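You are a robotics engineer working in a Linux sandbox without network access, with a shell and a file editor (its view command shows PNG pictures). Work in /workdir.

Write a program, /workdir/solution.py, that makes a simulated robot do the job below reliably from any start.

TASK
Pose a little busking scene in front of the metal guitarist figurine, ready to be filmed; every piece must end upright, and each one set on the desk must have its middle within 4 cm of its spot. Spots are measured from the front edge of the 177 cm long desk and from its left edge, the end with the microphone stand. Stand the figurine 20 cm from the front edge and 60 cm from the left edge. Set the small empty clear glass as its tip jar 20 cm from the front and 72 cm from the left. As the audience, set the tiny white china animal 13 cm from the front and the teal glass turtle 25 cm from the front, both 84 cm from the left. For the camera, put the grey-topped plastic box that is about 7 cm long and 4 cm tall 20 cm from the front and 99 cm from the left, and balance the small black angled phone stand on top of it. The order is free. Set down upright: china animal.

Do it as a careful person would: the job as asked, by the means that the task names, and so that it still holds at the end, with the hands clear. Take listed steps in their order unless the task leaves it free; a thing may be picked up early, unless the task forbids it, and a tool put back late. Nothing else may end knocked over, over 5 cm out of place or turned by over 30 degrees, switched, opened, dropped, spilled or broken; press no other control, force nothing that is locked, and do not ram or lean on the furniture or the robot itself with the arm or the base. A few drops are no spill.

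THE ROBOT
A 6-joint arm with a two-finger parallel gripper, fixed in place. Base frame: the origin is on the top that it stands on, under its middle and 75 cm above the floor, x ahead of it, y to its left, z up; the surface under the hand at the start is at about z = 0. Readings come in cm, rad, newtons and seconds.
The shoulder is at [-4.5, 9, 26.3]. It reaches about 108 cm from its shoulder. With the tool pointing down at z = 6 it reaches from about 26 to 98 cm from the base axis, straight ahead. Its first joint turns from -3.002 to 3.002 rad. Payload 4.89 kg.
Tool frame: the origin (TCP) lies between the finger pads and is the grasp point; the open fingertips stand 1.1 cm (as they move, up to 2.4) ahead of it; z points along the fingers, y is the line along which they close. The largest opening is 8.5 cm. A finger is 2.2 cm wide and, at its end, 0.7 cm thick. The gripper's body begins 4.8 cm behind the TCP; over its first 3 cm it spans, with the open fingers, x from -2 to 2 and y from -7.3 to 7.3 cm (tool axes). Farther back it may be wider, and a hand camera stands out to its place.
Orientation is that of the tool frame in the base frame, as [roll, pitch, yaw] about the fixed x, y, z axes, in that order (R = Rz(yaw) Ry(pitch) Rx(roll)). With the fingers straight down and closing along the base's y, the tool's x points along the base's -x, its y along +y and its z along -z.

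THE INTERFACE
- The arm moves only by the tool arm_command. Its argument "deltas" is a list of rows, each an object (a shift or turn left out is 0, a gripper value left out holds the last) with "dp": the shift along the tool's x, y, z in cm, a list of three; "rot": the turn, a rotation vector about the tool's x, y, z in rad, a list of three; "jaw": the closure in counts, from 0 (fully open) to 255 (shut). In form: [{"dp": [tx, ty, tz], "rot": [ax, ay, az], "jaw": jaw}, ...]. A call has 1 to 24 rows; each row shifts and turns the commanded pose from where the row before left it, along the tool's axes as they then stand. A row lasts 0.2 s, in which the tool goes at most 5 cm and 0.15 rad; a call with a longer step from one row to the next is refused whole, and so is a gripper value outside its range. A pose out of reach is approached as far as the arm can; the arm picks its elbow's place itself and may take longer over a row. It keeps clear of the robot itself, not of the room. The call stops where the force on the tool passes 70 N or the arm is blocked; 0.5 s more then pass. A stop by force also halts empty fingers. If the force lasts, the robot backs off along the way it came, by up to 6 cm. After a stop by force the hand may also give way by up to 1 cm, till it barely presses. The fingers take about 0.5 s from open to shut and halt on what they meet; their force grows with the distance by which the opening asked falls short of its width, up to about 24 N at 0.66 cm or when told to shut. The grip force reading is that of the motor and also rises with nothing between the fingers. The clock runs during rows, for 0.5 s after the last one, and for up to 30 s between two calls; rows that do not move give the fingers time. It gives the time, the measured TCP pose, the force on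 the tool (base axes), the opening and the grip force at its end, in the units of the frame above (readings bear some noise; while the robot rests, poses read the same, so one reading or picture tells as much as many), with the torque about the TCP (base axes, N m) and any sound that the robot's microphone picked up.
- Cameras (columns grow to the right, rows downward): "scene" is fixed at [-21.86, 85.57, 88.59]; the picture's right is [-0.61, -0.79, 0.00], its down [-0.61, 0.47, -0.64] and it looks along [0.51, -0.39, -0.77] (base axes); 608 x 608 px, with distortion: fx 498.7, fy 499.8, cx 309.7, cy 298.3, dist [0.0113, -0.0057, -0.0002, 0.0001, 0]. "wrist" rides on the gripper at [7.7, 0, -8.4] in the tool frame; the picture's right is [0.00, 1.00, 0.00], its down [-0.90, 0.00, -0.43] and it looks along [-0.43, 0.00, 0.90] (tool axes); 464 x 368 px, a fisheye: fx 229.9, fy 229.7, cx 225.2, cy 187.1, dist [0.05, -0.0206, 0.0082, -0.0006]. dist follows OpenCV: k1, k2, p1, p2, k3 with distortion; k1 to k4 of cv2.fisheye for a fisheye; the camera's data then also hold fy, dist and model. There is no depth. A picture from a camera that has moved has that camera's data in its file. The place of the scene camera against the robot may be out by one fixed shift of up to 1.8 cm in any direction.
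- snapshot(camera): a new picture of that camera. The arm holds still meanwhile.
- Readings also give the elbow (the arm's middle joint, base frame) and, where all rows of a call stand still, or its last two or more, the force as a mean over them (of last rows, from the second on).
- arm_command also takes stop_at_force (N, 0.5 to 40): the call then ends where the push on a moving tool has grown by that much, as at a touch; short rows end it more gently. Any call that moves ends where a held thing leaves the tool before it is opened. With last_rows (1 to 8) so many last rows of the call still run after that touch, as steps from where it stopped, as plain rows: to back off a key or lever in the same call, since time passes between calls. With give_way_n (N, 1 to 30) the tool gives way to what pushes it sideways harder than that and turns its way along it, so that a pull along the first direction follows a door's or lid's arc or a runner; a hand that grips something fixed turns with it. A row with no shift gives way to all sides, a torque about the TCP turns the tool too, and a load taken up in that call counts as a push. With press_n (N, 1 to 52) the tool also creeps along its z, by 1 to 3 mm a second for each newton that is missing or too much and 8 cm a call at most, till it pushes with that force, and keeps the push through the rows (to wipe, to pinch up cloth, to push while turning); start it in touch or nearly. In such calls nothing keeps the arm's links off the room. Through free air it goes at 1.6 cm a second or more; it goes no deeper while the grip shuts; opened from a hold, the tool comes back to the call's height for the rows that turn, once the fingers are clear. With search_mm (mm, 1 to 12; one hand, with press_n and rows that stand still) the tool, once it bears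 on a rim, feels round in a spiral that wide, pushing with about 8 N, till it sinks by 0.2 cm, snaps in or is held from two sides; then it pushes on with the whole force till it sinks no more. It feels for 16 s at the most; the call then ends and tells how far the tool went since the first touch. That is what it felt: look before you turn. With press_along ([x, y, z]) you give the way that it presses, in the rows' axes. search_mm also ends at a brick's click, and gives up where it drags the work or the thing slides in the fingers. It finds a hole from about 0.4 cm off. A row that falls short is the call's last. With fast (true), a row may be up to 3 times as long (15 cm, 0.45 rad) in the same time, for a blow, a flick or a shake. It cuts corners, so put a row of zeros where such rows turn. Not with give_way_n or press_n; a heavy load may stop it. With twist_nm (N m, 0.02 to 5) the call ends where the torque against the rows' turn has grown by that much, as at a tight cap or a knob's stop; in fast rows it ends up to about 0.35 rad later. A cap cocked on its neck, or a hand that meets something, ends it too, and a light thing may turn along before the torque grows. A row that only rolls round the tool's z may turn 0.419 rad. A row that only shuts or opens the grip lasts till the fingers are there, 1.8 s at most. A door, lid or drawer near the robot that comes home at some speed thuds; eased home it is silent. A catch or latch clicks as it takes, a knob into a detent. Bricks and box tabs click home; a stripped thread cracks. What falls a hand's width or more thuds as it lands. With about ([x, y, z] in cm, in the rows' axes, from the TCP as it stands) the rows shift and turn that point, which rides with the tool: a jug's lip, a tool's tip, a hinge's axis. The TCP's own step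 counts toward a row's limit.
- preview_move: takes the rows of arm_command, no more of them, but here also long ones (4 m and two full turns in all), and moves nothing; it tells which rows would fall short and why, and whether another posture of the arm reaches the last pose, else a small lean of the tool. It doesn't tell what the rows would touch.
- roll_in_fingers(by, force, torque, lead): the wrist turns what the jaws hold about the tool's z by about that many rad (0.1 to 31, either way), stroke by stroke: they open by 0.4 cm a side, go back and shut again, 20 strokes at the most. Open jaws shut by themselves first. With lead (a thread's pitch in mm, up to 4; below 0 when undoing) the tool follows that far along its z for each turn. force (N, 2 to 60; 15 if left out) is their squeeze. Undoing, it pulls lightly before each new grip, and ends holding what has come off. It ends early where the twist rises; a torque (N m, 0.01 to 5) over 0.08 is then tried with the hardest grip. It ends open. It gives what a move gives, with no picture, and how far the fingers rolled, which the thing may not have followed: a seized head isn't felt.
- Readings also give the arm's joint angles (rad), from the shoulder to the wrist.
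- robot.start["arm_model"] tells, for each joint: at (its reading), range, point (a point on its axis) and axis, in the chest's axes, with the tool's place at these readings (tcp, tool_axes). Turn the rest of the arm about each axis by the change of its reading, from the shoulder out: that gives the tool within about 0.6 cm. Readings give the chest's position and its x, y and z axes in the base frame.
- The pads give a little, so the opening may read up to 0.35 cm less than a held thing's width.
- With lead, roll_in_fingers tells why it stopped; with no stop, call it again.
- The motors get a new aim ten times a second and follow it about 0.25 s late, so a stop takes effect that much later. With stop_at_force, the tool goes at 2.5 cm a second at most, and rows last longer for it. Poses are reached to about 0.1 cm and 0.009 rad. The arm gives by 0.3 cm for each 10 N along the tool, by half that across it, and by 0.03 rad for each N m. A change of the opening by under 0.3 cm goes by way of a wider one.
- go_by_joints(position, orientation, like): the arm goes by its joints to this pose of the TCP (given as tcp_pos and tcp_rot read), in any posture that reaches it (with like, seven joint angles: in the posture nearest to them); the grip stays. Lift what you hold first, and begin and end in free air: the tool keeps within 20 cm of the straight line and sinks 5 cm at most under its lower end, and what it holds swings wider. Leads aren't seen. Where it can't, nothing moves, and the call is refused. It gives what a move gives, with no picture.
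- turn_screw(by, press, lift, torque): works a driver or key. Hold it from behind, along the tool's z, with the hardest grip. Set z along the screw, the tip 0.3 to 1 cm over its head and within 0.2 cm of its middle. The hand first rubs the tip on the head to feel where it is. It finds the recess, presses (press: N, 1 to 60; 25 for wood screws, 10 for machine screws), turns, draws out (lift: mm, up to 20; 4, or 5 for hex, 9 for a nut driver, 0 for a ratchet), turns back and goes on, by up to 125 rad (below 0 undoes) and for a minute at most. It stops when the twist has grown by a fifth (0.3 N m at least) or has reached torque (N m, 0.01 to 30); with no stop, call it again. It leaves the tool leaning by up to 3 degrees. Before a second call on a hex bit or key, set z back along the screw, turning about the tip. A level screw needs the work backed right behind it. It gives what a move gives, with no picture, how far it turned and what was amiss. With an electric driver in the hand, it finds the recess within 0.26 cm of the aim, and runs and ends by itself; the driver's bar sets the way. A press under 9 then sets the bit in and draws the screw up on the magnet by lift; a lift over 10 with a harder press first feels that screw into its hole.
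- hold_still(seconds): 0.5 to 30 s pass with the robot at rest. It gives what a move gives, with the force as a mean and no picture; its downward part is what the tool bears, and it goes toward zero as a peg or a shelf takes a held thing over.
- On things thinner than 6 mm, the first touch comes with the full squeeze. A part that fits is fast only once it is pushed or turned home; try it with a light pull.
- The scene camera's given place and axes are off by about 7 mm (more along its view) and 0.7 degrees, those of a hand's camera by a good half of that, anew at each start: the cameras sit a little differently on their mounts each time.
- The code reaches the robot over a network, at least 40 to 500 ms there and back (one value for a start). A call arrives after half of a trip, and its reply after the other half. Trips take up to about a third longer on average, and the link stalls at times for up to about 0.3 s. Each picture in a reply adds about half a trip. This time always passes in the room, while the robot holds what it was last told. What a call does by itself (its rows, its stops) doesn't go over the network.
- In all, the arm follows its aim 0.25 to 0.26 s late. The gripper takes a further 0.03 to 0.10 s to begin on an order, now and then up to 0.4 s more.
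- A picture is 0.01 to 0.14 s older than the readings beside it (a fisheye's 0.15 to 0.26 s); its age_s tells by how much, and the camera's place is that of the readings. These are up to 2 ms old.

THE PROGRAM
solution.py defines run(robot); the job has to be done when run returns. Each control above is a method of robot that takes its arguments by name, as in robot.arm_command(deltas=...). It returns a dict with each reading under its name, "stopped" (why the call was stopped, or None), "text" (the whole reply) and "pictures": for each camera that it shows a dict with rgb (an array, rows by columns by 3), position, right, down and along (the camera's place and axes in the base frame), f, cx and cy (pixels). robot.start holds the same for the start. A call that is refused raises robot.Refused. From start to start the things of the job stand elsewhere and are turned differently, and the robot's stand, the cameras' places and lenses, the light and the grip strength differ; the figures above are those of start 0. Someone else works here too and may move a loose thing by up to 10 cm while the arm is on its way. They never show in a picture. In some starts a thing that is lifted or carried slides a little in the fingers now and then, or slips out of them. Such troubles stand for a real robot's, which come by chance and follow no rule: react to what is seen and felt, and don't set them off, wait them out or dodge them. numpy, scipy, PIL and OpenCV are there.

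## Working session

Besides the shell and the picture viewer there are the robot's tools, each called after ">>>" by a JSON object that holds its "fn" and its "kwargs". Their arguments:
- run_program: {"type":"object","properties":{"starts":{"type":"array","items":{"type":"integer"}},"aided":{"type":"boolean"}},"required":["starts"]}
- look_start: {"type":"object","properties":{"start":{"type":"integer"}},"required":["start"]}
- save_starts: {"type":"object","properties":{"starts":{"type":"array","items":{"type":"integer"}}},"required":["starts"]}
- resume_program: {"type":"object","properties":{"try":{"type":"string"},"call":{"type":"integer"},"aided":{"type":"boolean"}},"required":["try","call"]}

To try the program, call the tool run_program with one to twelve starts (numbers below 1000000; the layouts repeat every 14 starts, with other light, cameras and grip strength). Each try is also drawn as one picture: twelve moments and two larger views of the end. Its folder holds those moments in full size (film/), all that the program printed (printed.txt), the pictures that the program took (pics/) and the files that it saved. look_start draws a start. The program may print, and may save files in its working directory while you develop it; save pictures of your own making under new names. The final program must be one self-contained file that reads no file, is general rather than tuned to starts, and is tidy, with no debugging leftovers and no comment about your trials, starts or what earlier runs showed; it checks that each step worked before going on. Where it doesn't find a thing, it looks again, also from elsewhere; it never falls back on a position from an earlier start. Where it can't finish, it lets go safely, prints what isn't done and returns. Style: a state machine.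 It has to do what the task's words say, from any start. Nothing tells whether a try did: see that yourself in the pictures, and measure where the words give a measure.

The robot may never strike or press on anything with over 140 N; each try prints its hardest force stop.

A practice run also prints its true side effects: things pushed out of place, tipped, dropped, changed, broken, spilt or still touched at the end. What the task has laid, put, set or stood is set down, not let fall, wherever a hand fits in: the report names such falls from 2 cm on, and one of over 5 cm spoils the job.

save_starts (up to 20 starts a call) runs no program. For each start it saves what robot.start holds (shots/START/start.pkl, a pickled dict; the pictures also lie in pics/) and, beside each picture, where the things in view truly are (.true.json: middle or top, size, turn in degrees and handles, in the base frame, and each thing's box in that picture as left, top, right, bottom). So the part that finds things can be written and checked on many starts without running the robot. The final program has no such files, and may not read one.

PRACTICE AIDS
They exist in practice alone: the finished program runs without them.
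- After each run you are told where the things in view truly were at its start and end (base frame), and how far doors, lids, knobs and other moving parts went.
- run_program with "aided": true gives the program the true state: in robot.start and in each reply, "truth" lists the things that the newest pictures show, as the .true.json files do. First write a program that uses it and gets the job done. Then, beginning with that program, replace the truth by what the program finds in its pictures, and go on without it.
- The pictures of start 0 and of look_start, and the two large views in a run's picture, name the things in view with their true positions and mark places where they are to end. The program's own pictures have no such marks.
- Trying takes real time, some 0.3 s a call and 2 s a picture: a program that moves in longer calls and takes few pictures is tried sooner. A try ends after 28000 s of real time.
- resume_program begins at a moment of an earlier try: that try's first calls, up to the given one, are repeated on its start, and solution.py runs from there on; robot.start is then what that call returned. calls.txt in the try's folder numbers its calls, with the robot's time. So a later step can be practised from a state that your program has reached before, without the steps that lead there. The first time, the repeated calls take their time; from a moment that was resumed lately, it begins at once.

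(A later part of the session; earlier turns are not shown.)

View /workdir/pics/mw.png

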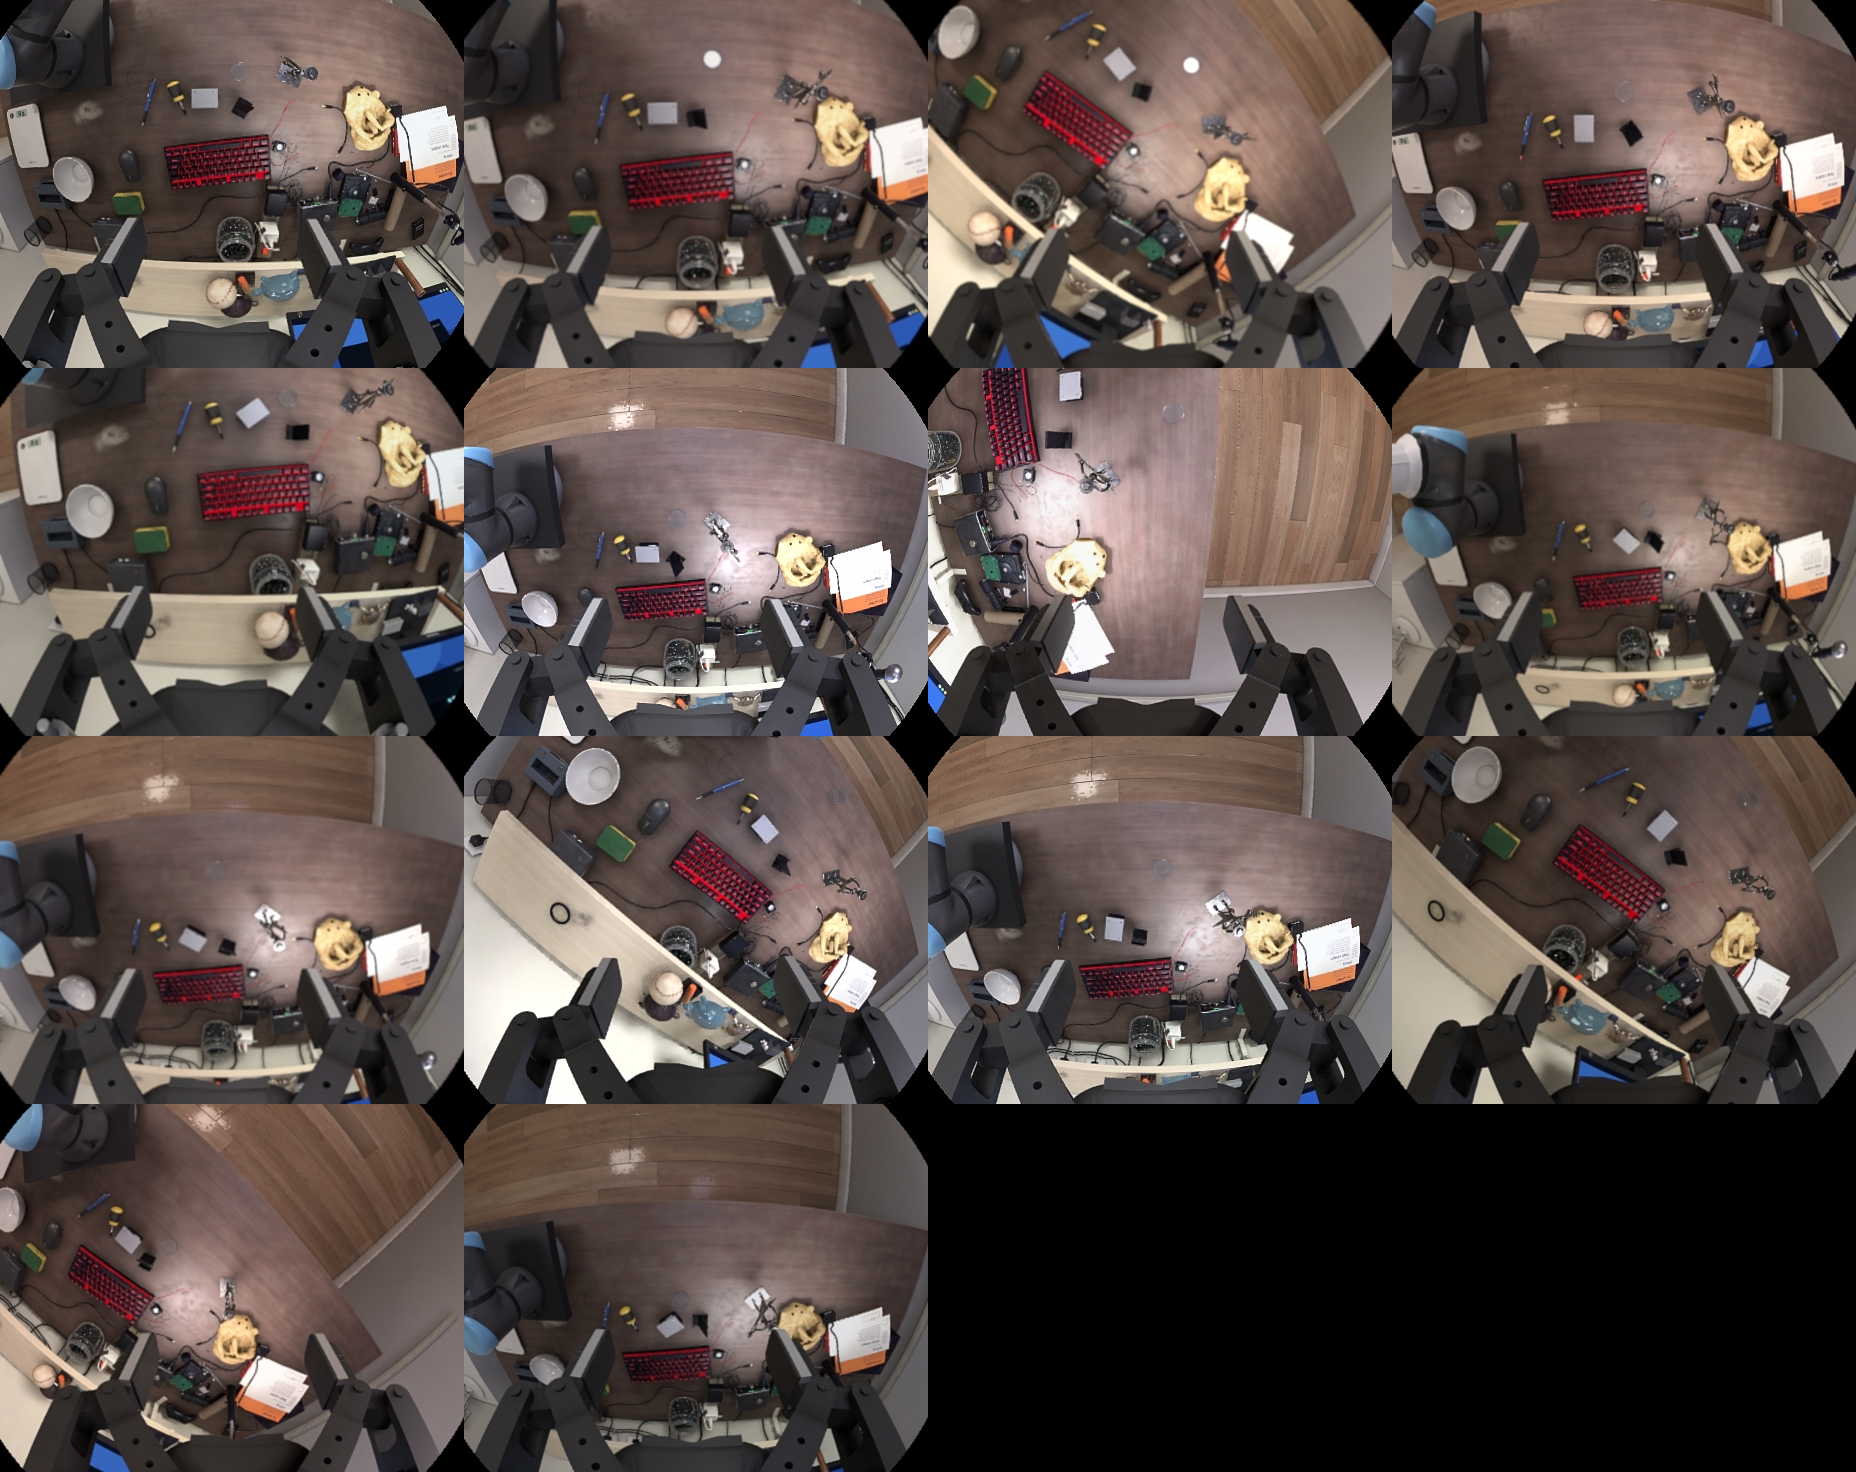

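>>> {"fn": "look_start", "kwargs": {"start": 6}}

```text
time: 0.0
tcp_pos: [60.47, -1.79, 47.76]
tcp_rot: [3.141, 0.0, 3.141]
wrist_force: [-1.1, 0.2, -0.4]
moment: [-0.01, 0.02, 0.01]
opening: 8.51
gripper_force: 0.2
joint angles: [-0.281, 0.089, 0.0, 1.396, 1.485, 1.571, -0.281]
elbow: [9.78, -0.09, 68.6]
chest position: [0.01, 0.01, 26.29]
chest axes: [[1.0, -0.0004, 0.0], [0.0004, 1.0, 0.0], [0.0, 0.0, 1.0]]
pictures: runs/002_start6/pics/000_scene.png, runs/002_start6/pics/000_wrist.png
```

```bash
mkdir -p /workdir/dev; cd /workdir; cat > dev/base.py <<'E'
import numpy as np, cv2, pickle, time
from scipy.spatial.transform import Rotation as Rot

def unit(v):
    v=np.asarray(v,float); return v/np.linalg.norm(v)
class Desk:
    def __init__(s,o,u):
        s.o=np.array([o[0],o[1],0.]); s.R=np.array([[u[0],-u[1],0],[u[1],u[0],0],[0,0,1.]])
    def P(s,p): return s.o+s.R@np.array(p,float)
    def inv(s,p): return s.R.T@(np.array(p,float)-s.o)
def truth_desk(t):
    x=[x for x in t if x['name']=='desk front strip'][0]
    a=np.radians(x['yaw']); u=np.array([np.cos(a),np.sin(a)]); v=np.array([-u[1],u[0]])
    return Desk(np.array(x['top'][:2])-v*14.5-u*87,u)
def tool(head,tilt=0.):
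    """fingers lean by tilt (deg) from straight down toward heading (deg); camera on the side opposite to heading"""
    h=np.radians(head); t=np.radians(tilt)
    d=np.array([np.cos(h),np.sin(h),0]); z=d*np.sin(t)+np.array([0,0,-1.])*np.cos(t)
    y=np.array([-d[1],d[0],0]); x=np.cross(y,z)
    return np.stack([x,y,z],1)
class Arm:
    def __init__(s,robot):
        s.r=robot; s.take(robot.start); s.log=[]
    def take(s,rep):
        s.last=rep; s.p=np.array(rep['tcp_pos']); s.R=Rot.from_euler('xyz',rep['tcp_rot']).as_matrix(); return rep
    def rows(s,p,R,step=4.5,turn=0.14):
        d=np.array(p)-s.p; w=Rot.from_matrix(s.R.T@R).as_rotvec()
        n=max(1,int(np.ceil(max(np.linalg.norm(d)/step,np.linalg.norm(w)/turn))))
        out=[]
        for i in range(n):
            Ri=s.R@Rot.from_rotvec(w*i/n).as_matrix()
            out.append({'dp':(Ri.T@d/n).tolist(),'rot':(w/n).tolist()})
        return out
    def move(s,p,R=None,step=4.5,**kw):
        R=s.R if R is None else R
        rows=s.rows(p,R,step)
        for i in range(0,len(rows),24):
            rep=s.take(s.r.arm_command(deltas=rows[i:i+24],**kw))
            if rep['stopped']: print('STOP',rep['stopped']); break
        return rep
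    def snap(s,tag,cam='wrist'):
        rep=s.r.snapshot(camera=cam)
        s.log.append(dict(tag=tag,pic=rep['pictures'][cam],p=s.p,R=s.R,truth=rep.get('truth')))
        return rep
E
cat > dev/ex1.py <<'E'
def run(robot):
    A=Arm(robot); T=robot.start['truth']
    print(type(T),T if isinstance(T,dict) else T[:2])
    if isinstance(T,dict): T=T['things']
    D=truth_desk(T)
    t0=time.time()
    r=A.move(D.P([85,15,45]),D.R@tool(90)); print(time.time()-t0,r['text'],list(r.keys()),list(r.get('pictures',{}).keys()))
    t0=time.time()
    r=A.snap('a'); print(time.time()-t0,r['text'],list(r.keys()))
    r=A.move(D.P([85,15,30]),D.R@tool(90)); print(D.inv(A.p),r['text']);A.snap('b')
    r=A.move(D.P([85,30,25]),D.R@tool(90)); print(D.inv(A.p));A.snap('b')
    r=A.move(D.P([94,38,14]),D.R@tool(90)); print(D.inv(A.p));A.snap('b')
    r=A.move(D.P([94,38,35]),D.R@tool(90)); print(D.inv(A.p));A.snap('b')
    r=A.move(D.P([80,50,40]),D.R@tool(90,30)); print(D.inv(A.p),r['text']);A.snap('b')
    r=A.move(D.P([80,60,38]),D.R@tool(90,30)); print(D.inv(A.p),r['text']);A.snap('b')
    r=A.move(D.P([62,60,38]),D.R@tool(110,35)); print(D.inv(A.p),r['text']);A.snap('b')
    pickle.dump(A.log,open('log.pkl','wb'))
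E
cat dev/base.py dev/ex1.py > solution.py
```

```text
(no output)
```

>>> {"fn": "run_program", "kwargs": {"starts": [0], "aided": true}}

```text
start 0: the program ran to its end; ended at 18 s after 16 calls; force stops 0; side effects: none; picture: runs/003_start0/film.png
truly, at the start (base frame, cm): guitarist figurine middle [12.6, 57.2, 8.9], turned -134.0 degrees; desk front strip top [0.5, 50.0, 0.0], turned -90.0 degrees; small glass middle [13.3, 44.6, 1.8], turned -70.0 degrees; small china animal middle [59.0, 77.0, 26.7], turned -90.0 degrees; project box middle [20.0, 36.0, 2.1], turned -90.0 degrees; phone stand middle [22.7, 45.5, 3.3], turned -28.0 degrees; teal glass turtle middle [61.4, 53.8, 26.8], turned -78.0 degrees; orange lip balm middle [58.8, 45.9, 26.6], turned 22.0 degrees; baseball middle [60.3, 40.4, 27.9], turned -30.0 degrees
truly, at the end (base frame, cm): guitarist figurine middle [12.6, 57.2, 8.9], turned -134.0 degrees; desk front strip top [0.5, 50.0, 0.0], turned -90.0 degrees; small glass middle [13.3, 44.6, 1.8], turned -70.0 degrees; small china animal middle [59.0, 77.0, 26.7], turned -90.0 degrees; project box middle [20.0, 36.0, 2.1], turned -90.0 degrees; phone stand middle [22.7, 45.5, 3.3], turned -28.0 degrees; teal glass turtle middle [61.4, 53.8, 26.8], turned -78.0 degrees; acrylic riser middle [58.2, 81.0, 26.9], turned -78.0 degrees; copper pipe middle [57.5, 90.2, 30.7], turned -90.0 degrees; brass turtle middle [59.9, 65.6, 25.7], turned -86.0 degrees; plastic case lid middle [64.2, 73.2, 26.7], turned -82.0 degrees; small plastic case middle [64.2, 73.2, 26.0], turned -82.0 degrees; grey eraser middle [57.0, 59.9, 24.7], turned -84.0 degrees; monitor power button middle [62.8, 58.5, 33.1], slid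 to -0.0 (shut 0.0, open 0.2); microphone middle [38.2, 98.8, 37.6], turned to 0.0 degrees (shut -25.0, open 25.0); head thumb screw middle [42.2, 97.8, 28.0], turned to 0.0 degrees (shut 0.0, open 180.0)
truly, parts that move: left control key slides from 0 (shut) to 4 (open) mm: -0 at the start, -0 to -0 on the way, -0 at the end; system key slides from 0 (shut) to 4 (open) mm: -0 at the start, -0 to -0 on the way, -0 at the end; left alt key slides from 0 (shut) to 4 (open) mm: -0 at the start, -0 to -0 on the way, -0 at the end; left shift key slides from 0 (shut) to 4 (open) mm: -0 at the start, -0 to -0 on the way, -0 at the end; z key slides from 0 (shut) to 4 (open) mm: -0 at the start, -0 to -0 on the way, -0 at the end; x key slides from 0 (shut) to 4 (open) mm: -0 at the start, -0 to -0 on the way, -0 at the end; caps lock key slides from 0 (shut) to 4 (open) mm: -0 at the start, -0 to -0 on the way, -0 at the end; a key slides from 0 (shut) to 4 (open) mm: -0 at the start, -0 to -0 on the way, -0 at the end
cp_pos: [0.93, 51.96, 44.92]
tcp_rot: [-3.138, 0.005, -3.142]
wrist_force: [-0.2, -0.8, 1.1]
moment: [0.03, 0.0, 0.04]
opening: 8.53
gripper_force: 0.0
joint angles: [1.41, 0.031, 0.0, 1.531, 1.559, 1.576, 1.41]
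elbow: [5.53, 1.42, 68.68]
joints allow a turn about the tool's z of: [1.571, -4.363]
chest position: [-0.02, 0.0, 26.29]
chest axes: [[1.0, 0.0001, 0.0], [-0.0001, 1.0, 0.0], [0.0, 0.0, 1.0]] ['stopped', 'text', 'time', 'tcp_pos', 'tcp_rot', 'wrist_force', 'moment', 'opening', 'gripper_force', 'joint angles', 'elbow', "joints allow a turn about the tool's z of", 'chest position', 'chest axes', 'truth', 'pictures'] []
1.8333556652069092 taken ['stopped', 'text', 'taken', 'truth', 'pictures']
[84.97 14.96 30.  ] time: 3.9
tcp_pos: [0.96, 52.03, 30.0]
tcp_rot: [3.138, -0.004, -3.141]
wrist_force: [-0.7, 0.5, -0.4]
moment: [0.01, 0.0, -0.02]
opening: 8.53
gripper_force: 0.2
joint angles: [1.407, 0.094, 0.0, 1.854, 1.95, 1.567, 1.407]
elbow: [5.92, 4.03, 68.53]
joints allow a turn about the tool's z of: [1.571, -4.363]
chest position: [-0.02, 0.0, 26.29]
chest axes: [[1.0, 0.0, 0.0], [0.0, 1.0, 0.0], [0.0, 0.0, 1.0]]
[84.95 30.   25.03]
[94.02 38.16 14.02]
[93.92 37.75 35.01]
[80.1  50.03 40.02] time: 12.8
tcp_pos: [36.03, 56.9, 40.02]
tcp_rot: [-3.135, 0.524, -3.136]
wrist_force: [0.1, -0.7, 0.8]
moment: [-0.03, 0.02, 0.01]
opening: 8.53
gripper_force: 0.2
joint angles: [1.04, 0.251, 0.0, 1.559, 2.089, 2.019, 0.972]
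elbow: [10.73, 9.58, 67.49]
joints allow a turn about the tool's z of: [2.094, -4.014]
chest position: [-0.02, 0.0, 26.29]
chest axes: [[1.0, 0.0, 0.0], [0.0, 1.0, 0.0], [0.0, 0.0, 1.0]]
[79.93 60.01 38.03] time: 14.7
tcp_pos: [46.01, 57.07, 38.03]
tcp_rot: [3.14, 0.527, -3.14]
wrist_force: [-0.1, 0.0, 0.6]
moment: [0.01, 0.01, 0.01]
opening: 8.53
gripper_force: 0.2
joint angles: [0.904, 0.358, 0.0, 1.485, 2.19, 1.976, 0.831]
elbow: [14.69, 12.18, 66.16]
joints allow a turn about the tool's z of: [2.094, -3.84]
chest position: [-0.02, 0.0, 26.29]
chest axes: [[1.0, 0.0, 0.0], [0.0, 1.0, 0.0], [0.0, 0.0, 1.0]]
[61.96 60.12 37.98] time: 17.0
tcp_pos: [46.12, 75.04, 37.98]
tcp_rot: [3.138, 0.611, -2.798]
wrist_force: [0.6, 0.2, 0.4]
moment: [0.0, 0.05, -0.03]
opening: 8.53
gripper_force: 0.1
joint angles: [1.025, 0.679, 0.0, 1.056, 2.232, 1.937, 0.586]
elbow: [19.2, 23.23, 59.3]
joints allow a turn about the tool's z of: [2.443, -3.491]
chest position: [-0.02, 0.0, 26.29]
chest axes: [[1.0, 0.0001, 0.0], [-0.0001, 1.0, 0.0], [0.0, 0.0, 1.0]]
```

```bash
cd /workdir; ls -R runs/003_start0 | head -60; cat runs/003_start0/calls.txt | head -20; cat > dev/mont.py <<'E'
import sys,cv2,numpy as np
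def mont(ims,out,cols=3,scale=1.0):
    ims=[cv2.resize(i,None,fx=scale,fy=scale,interpolation=cv2.INTER_CUBIC) if scale!=1 else i for i in ims]
    ims=[cv2.cvtColor(i,cv2.COLOR_GRAY2BGR) if i.ndim==2 else i for i in ims]
    h=max(i.shape[0] for i in ims); w=max(i.shape[1] for i in ims)
    rows=(len(ims)+cols-1)//cols
    M=np.zeros((rows*h,cols*w,3),np.uint8)
    for k,i in enumerate(ims):
        M[k//cols*h:k//cols*h+i.shape[0],k%cols*w:k%cols*w+i.shape[1]]=i
    cv2.imwrite(out,M)
if __name__=='__main__':
    mont([cv2.imread(f) for f in sys.argv[4:]],sys.argv[1],int(sys.argv[2]),float(sys.argv[3]))
E
python3 dev/mont.py pics/a.png 3 1.4 $(ls runs/003_start0/pics/*wrist.png | tail -8)
```

```text
runs/003_start0:
calls.txt
film
film.png
log.pkl
pics
printed.txt
solution.py

runs/003_start0/film:
00_0s.png
01_0s.png
02_6s.png
03_6s.png
04_6s.png
05_6s.png
06_13s.png
07_13s.png
08_13s.png
09_13s.png
10_18s.png
11_18s.png

runs/003_start0/pics:
000_scene.json
000_scene.png
000_wrist.json
000_wrist.png
002_wrist.json
002_wrist.png
004_wrist.json
004_wrist.png
007_wrist.json
007_wrist.png
009_wrist.json
009_wrist.png
011_wrist.json
011_wrist.png
014_wrist.json
014_wrist.png
016_wrist.json
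016_wrist.png
018_wrist.json
018_wrist.png
1 1.9 s arm_command
2 2.2 s snapshot
3 3.9 s arm_command
4 4.2 s snapshot
5 6.2 s arm_command
6 6.5 s snapshot
7 8.3 s arm_command
8 8.6 s snapshot
9 10.6 s arm_command
10 10.9 s snapshot
11 12.8 s arm_command
12 13.1 s snapshot
13 14.7 s arm_command
14 15.0 s snapshot
15 17.0 s arm_command
16 17.3 s snapshot
```

View /workdir/pics/a.png

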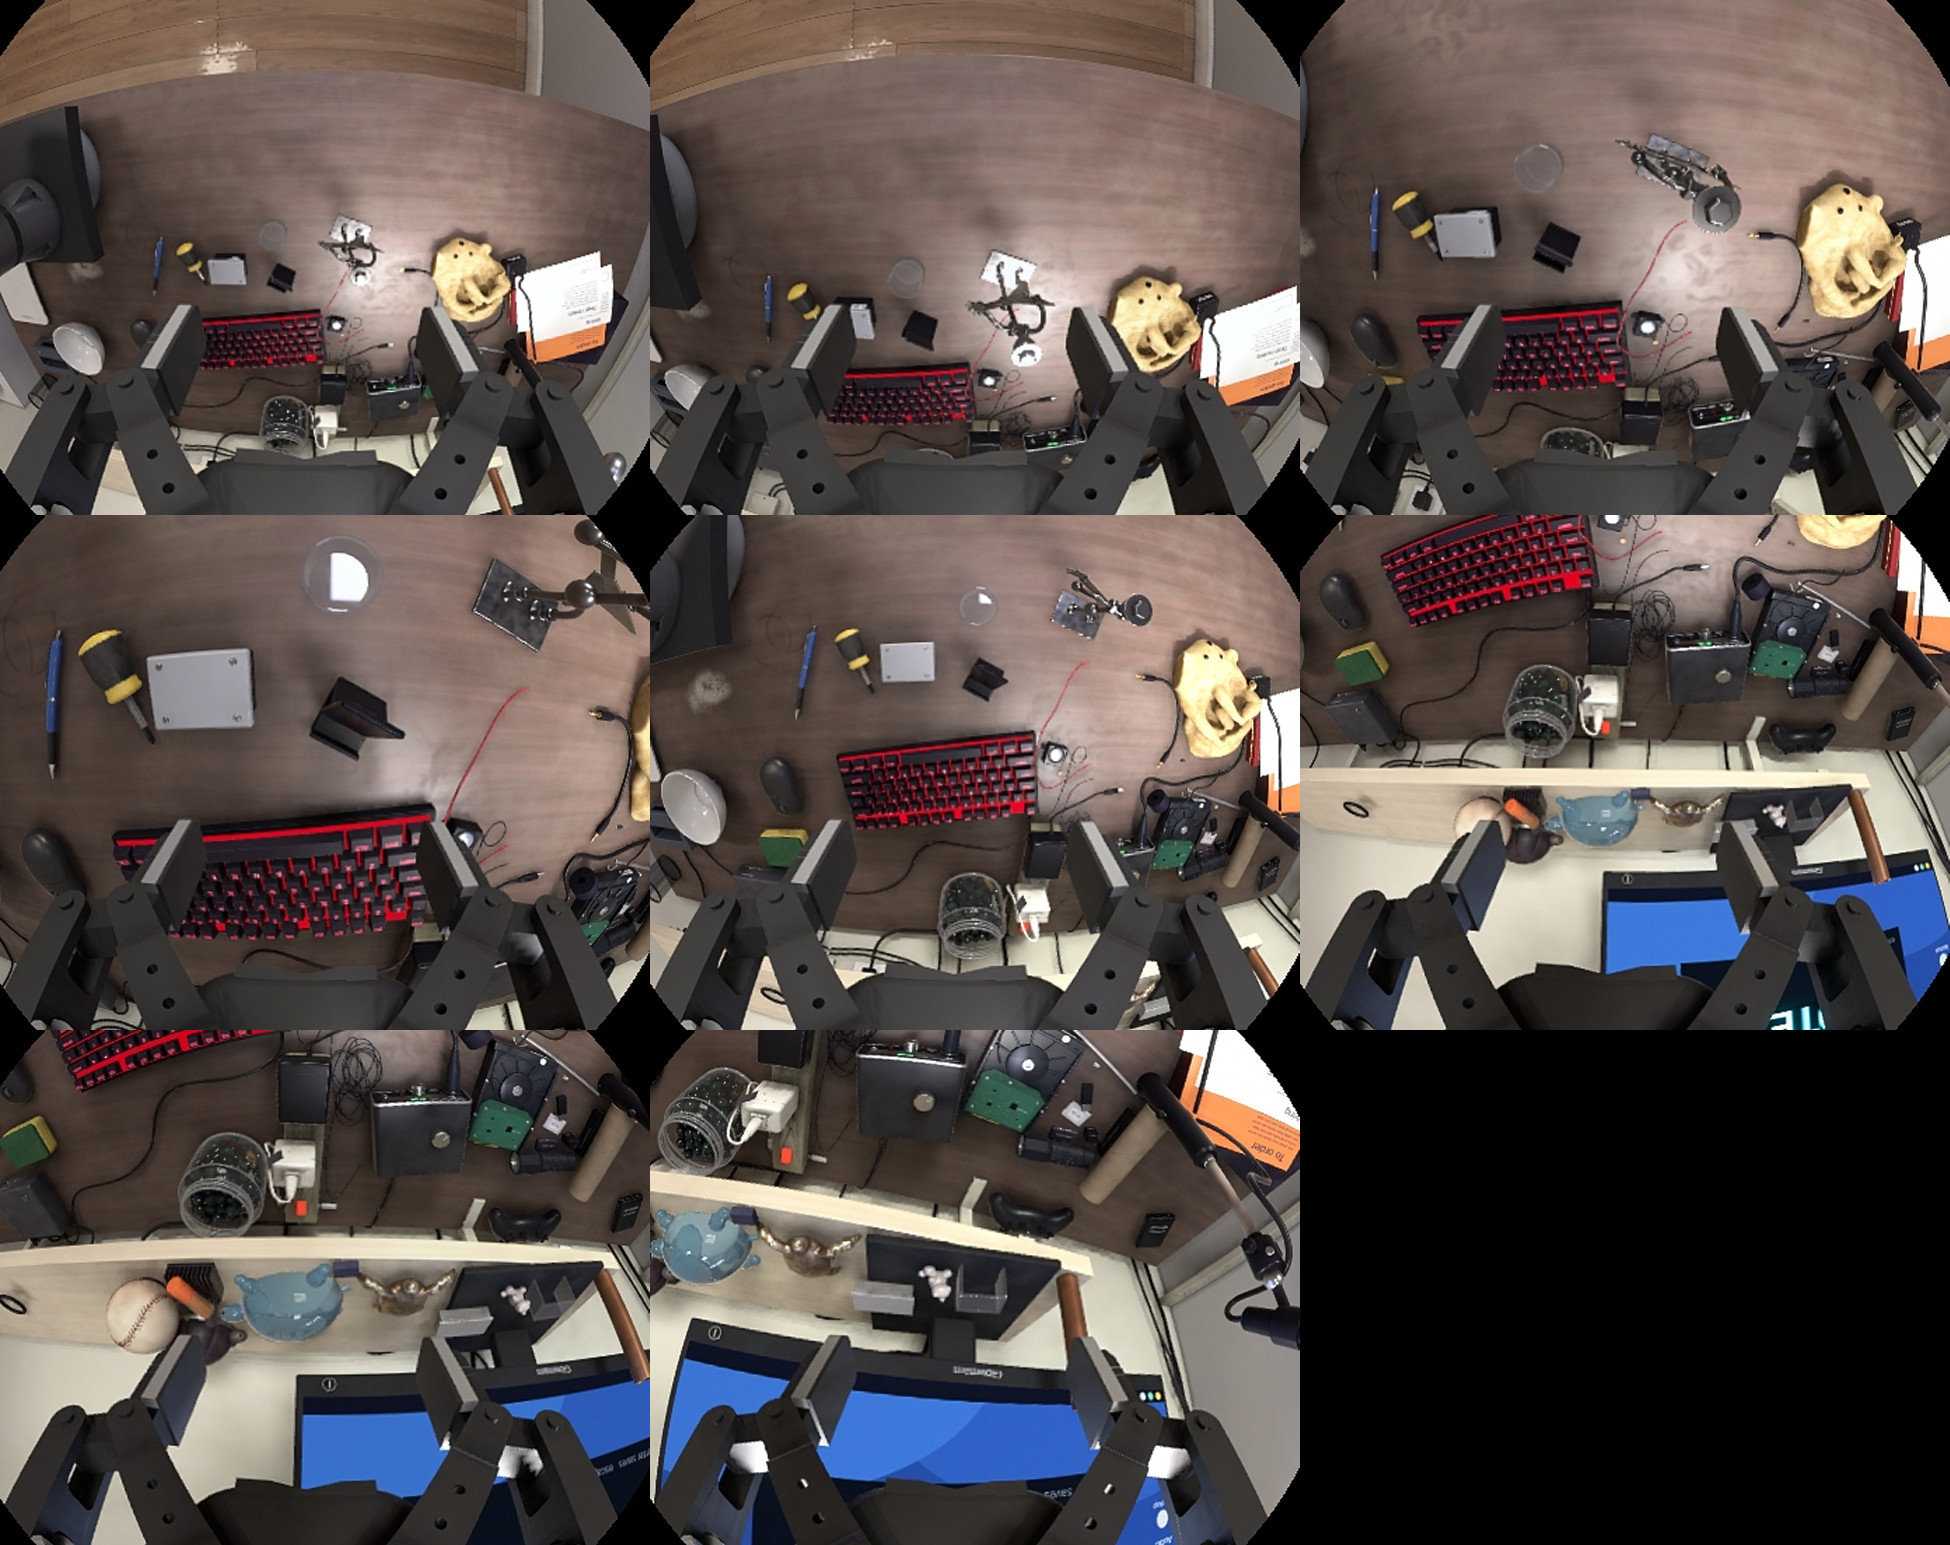

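```bash
cd /workdir; cat >> dev/base.py <<'E'
CAM=np.array([7.7,0,-8.4])
def view_pose(D,target,head,tilt,dist,off=12.,flip=False):
    """camera looks at target, which appears off degrees above the optical axis"""
    R=D.R@tool(head,tilt)
    if flip: R=R@np.diag([-1.,-1,1])
    a=np.radians(25.5-off); d=R@np.array([-np.sin(a),0,np.cos(a)])
    c=D.P(target)-d*dist
    return c-R@CAM,R
def thing(T,D,name):
    x=[x for x in T if x['name']==name][0]
    return D.inv(x['centre']),x['yaw']-np.degrees(np.arctan2(D.R[1,0],D.R[0,0]))
E
cat > dev/ex2.py <<'E'
def run(robot):
    A=Arm(robot); T=robot.start['truth']
    D=truth_desk(T)
    def go(p,R,tag,jaw=None):
        A.move(p,R); e=np.linalg.norm(A.p-p)
        print(tag,np.round(D.inv(A.p),1),'err %.1f'%e); A.snap(tag)
    A.move(D.P([85,45,48]),D.R@tool(90))
    for u in (100,92,84,76,68,60,52):
        go(D.P([u,60,38]),D.R@tool(90 if u>65 else 110,35),'shelf')
    for u in (52,60,68,76,84,92,100):
        go(D.P([u,62,34]),D.R@tool(90 if u>65 else 105,50),'shelf2')
    A.move(D.P([92,55,45]),D.R@tool(90,0))
    go(D.P([90,68,38]),D.R@tool(90,10),'top')
    go(D.P([90,74,38]),D.R@tool(135,10),'top')
    go(D.P([89,76,38]),D.R@tool(180,5),'top')
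    go(D.P([87,76,34]),D.R@tool(180,5),'top')
    go(D.P([90,74,38]),D.R@tool(180,5),'top')
    A.move(D.P([90,55,42]),D.R@tool(180,5))
    A.move(D.P([90,55,42]),D.R@tool(270,0))
    A.move(D.P([90,58,40]),D.R@tool(270,-40))
    for u in (90,83,76,68,60):
        go(D.P([u,68,35]),D.R@tool(270 if u>70 else 290,-50),'flip')
    A.move(D.P([80,50,45]),D.R@tool(270,-20))
    pickle.dump(A.log,open('log.pkl','wb'))
E
cat dev/base.py dev/ex2.py > solution.py
```

```text
(no output)
```

>>> {"fn": "run_program", "kwargs": {"starts": [0], "aided": true}}

```text
start 0: the program ran to its end; ended at 59 s after 54 calls; force stops 0; side effects: none; picture: runs/004_start0/film.png
truly, at the start (base frame, cm): guitarist figurine middle [12.6, 57.2, 8.9], turned -134.0 degrees; desk front strip top [0.5, 50.0, 0.0], turned -90.0 degrees; small glass middle [13.3, 44.6, 1.8], turned -70.0 degrees; small china animal middle [59.0, 77.0, 26.7], turned -90.0 degrees; project box middle [20.0, 36.0, 2.1], turned -90.0 degrees; phone stand middle [22.7, 45.5, 3.3], turned -28.0 degrees; teal glass turtle middle [61.4, 53.8, 26.8], turned -78.0 degrees; orange lip balm middle [58.8, 45.9, 26.6], turned 22.0 degrees; baseball middle [60.3, 40.4, 27.9], turned -30.0 degrees
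truly, at the end (base frame, cm): guitarist figurine middle [12.6, 57.2, 8.9], turned -134.0 degrees; desk front strip top [0.5, 50.0, 0.0], turned -90.0 degrees; small glass middle [13.3, 44.6, 1.8], turned -70.0 degrees; small china animal middle [59.0, 77.0, 26.7], turned -90.0 degrees; project box middle [20.0, 36.0, 2.1], turned -90.0 degrees; phone stand middle [22.7, 45.5, 3.3], turned -28.0 degrees; teal glass turtle middle [61.4, 53.8, 26.8], turned -78.0 degrees; grey eraser middle [57.0, 59.9, 24.7], turned -84.0 degrees; monitor power button middle [62.8, 58.5, 33.1], slid to -0.0 (shut 0.0, open 0.2); orange lip balm middle [58.8, 45.9, 26.6], turned 22.0 degrees; brass turtle middle [59.9, 65.6, 25.7], turned -86.0 degrees; finned heat sink middle [58.6, 46.0, 25.0], turned -90.0 degrees; baseball middle [60.3, 40.4, 27.9], turned -30.0 degrees; acrylic riser middle [58.2, 81.0, 26.9], turned -78.0 degrees; plastic case lid middle [64.2, 73.2, 26.7], turned -82.0 degrees; small plastic case middle [64.2, 73.2, 26.0], turned -82.0 degrees
truly, parts that move: monitor power button slides from 0 (shut) to 2 (open) mm: -0 at the start, -0 to -0 on the way, -0 at the end; microphone pole slides from 0 (shut) to 60 (open) mm: -0 at the start, -0 to -0 on the way, -0 at the end; microphone turns from -25 (shut) to 25 (open) degrees: 0 at the start, 0 to 0 on the way, 0 at the end; head thumb screw turns from 0 (shut) to 180 (open) degrees: 0 at the start, 0 to 0 on the way, 0 at the end
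shelf [100.1  60.1  38. ] err 0.1
shelf [92. 60. 38.] err 0.1
shelf [83.9 60.  38.1] err 0.2
shelf [76.1 59.9 37.8] err 0.2
shelf [68.1 60.2 38.2] err 0.3
shelf [59.9 59.9 38. ] err 0.2
shelf [52.  60.2 37.8] err 0.3
shelf2 [52.  62.  34.2] err 0.2
shelf2 [59.9 62.  33.9] err 0.2
shelf2 [68.3 62.  34.1] err 0.3
shelf2 [75.8 61.9 34. ] err 0.2
shelf2 [84.  61.9 34. ] err 0.1
shelf2 [92.  62.  34.1] err 0.1
shelf2 [100.   62.   34.1] err 0.1
top [90. 68. 38.] err 0.0
top [89.8 74.  38. ] err 0.2
top [89.  76.  38.1] err 0.1
top [87.1 76.  34. ] err 0.1
top [90.  74.  37.9] err 0.1
flip [90.1 68.  35.1] err 0.1
flip [82.9 67.9 34.9] err 0.2
flip [76.1 68.  34.9] err 0.1
flip [68.  68.1 35.1] err 0.2
flip [60.1 67.9 35. ] err 0.2
```

```bash
cd /workdir; f=($(ls runs/004_start0/pics/*wrist.png)); python3 dev/mont.py pics/a.png 3 1.4 ${f[@]:9:4} ${f[@]:15:5} ; python3 dev/mont.py pics/b.png 3 1.4 ${f[@]:20:5} ${f[8]}
```

```text
(no output)
```

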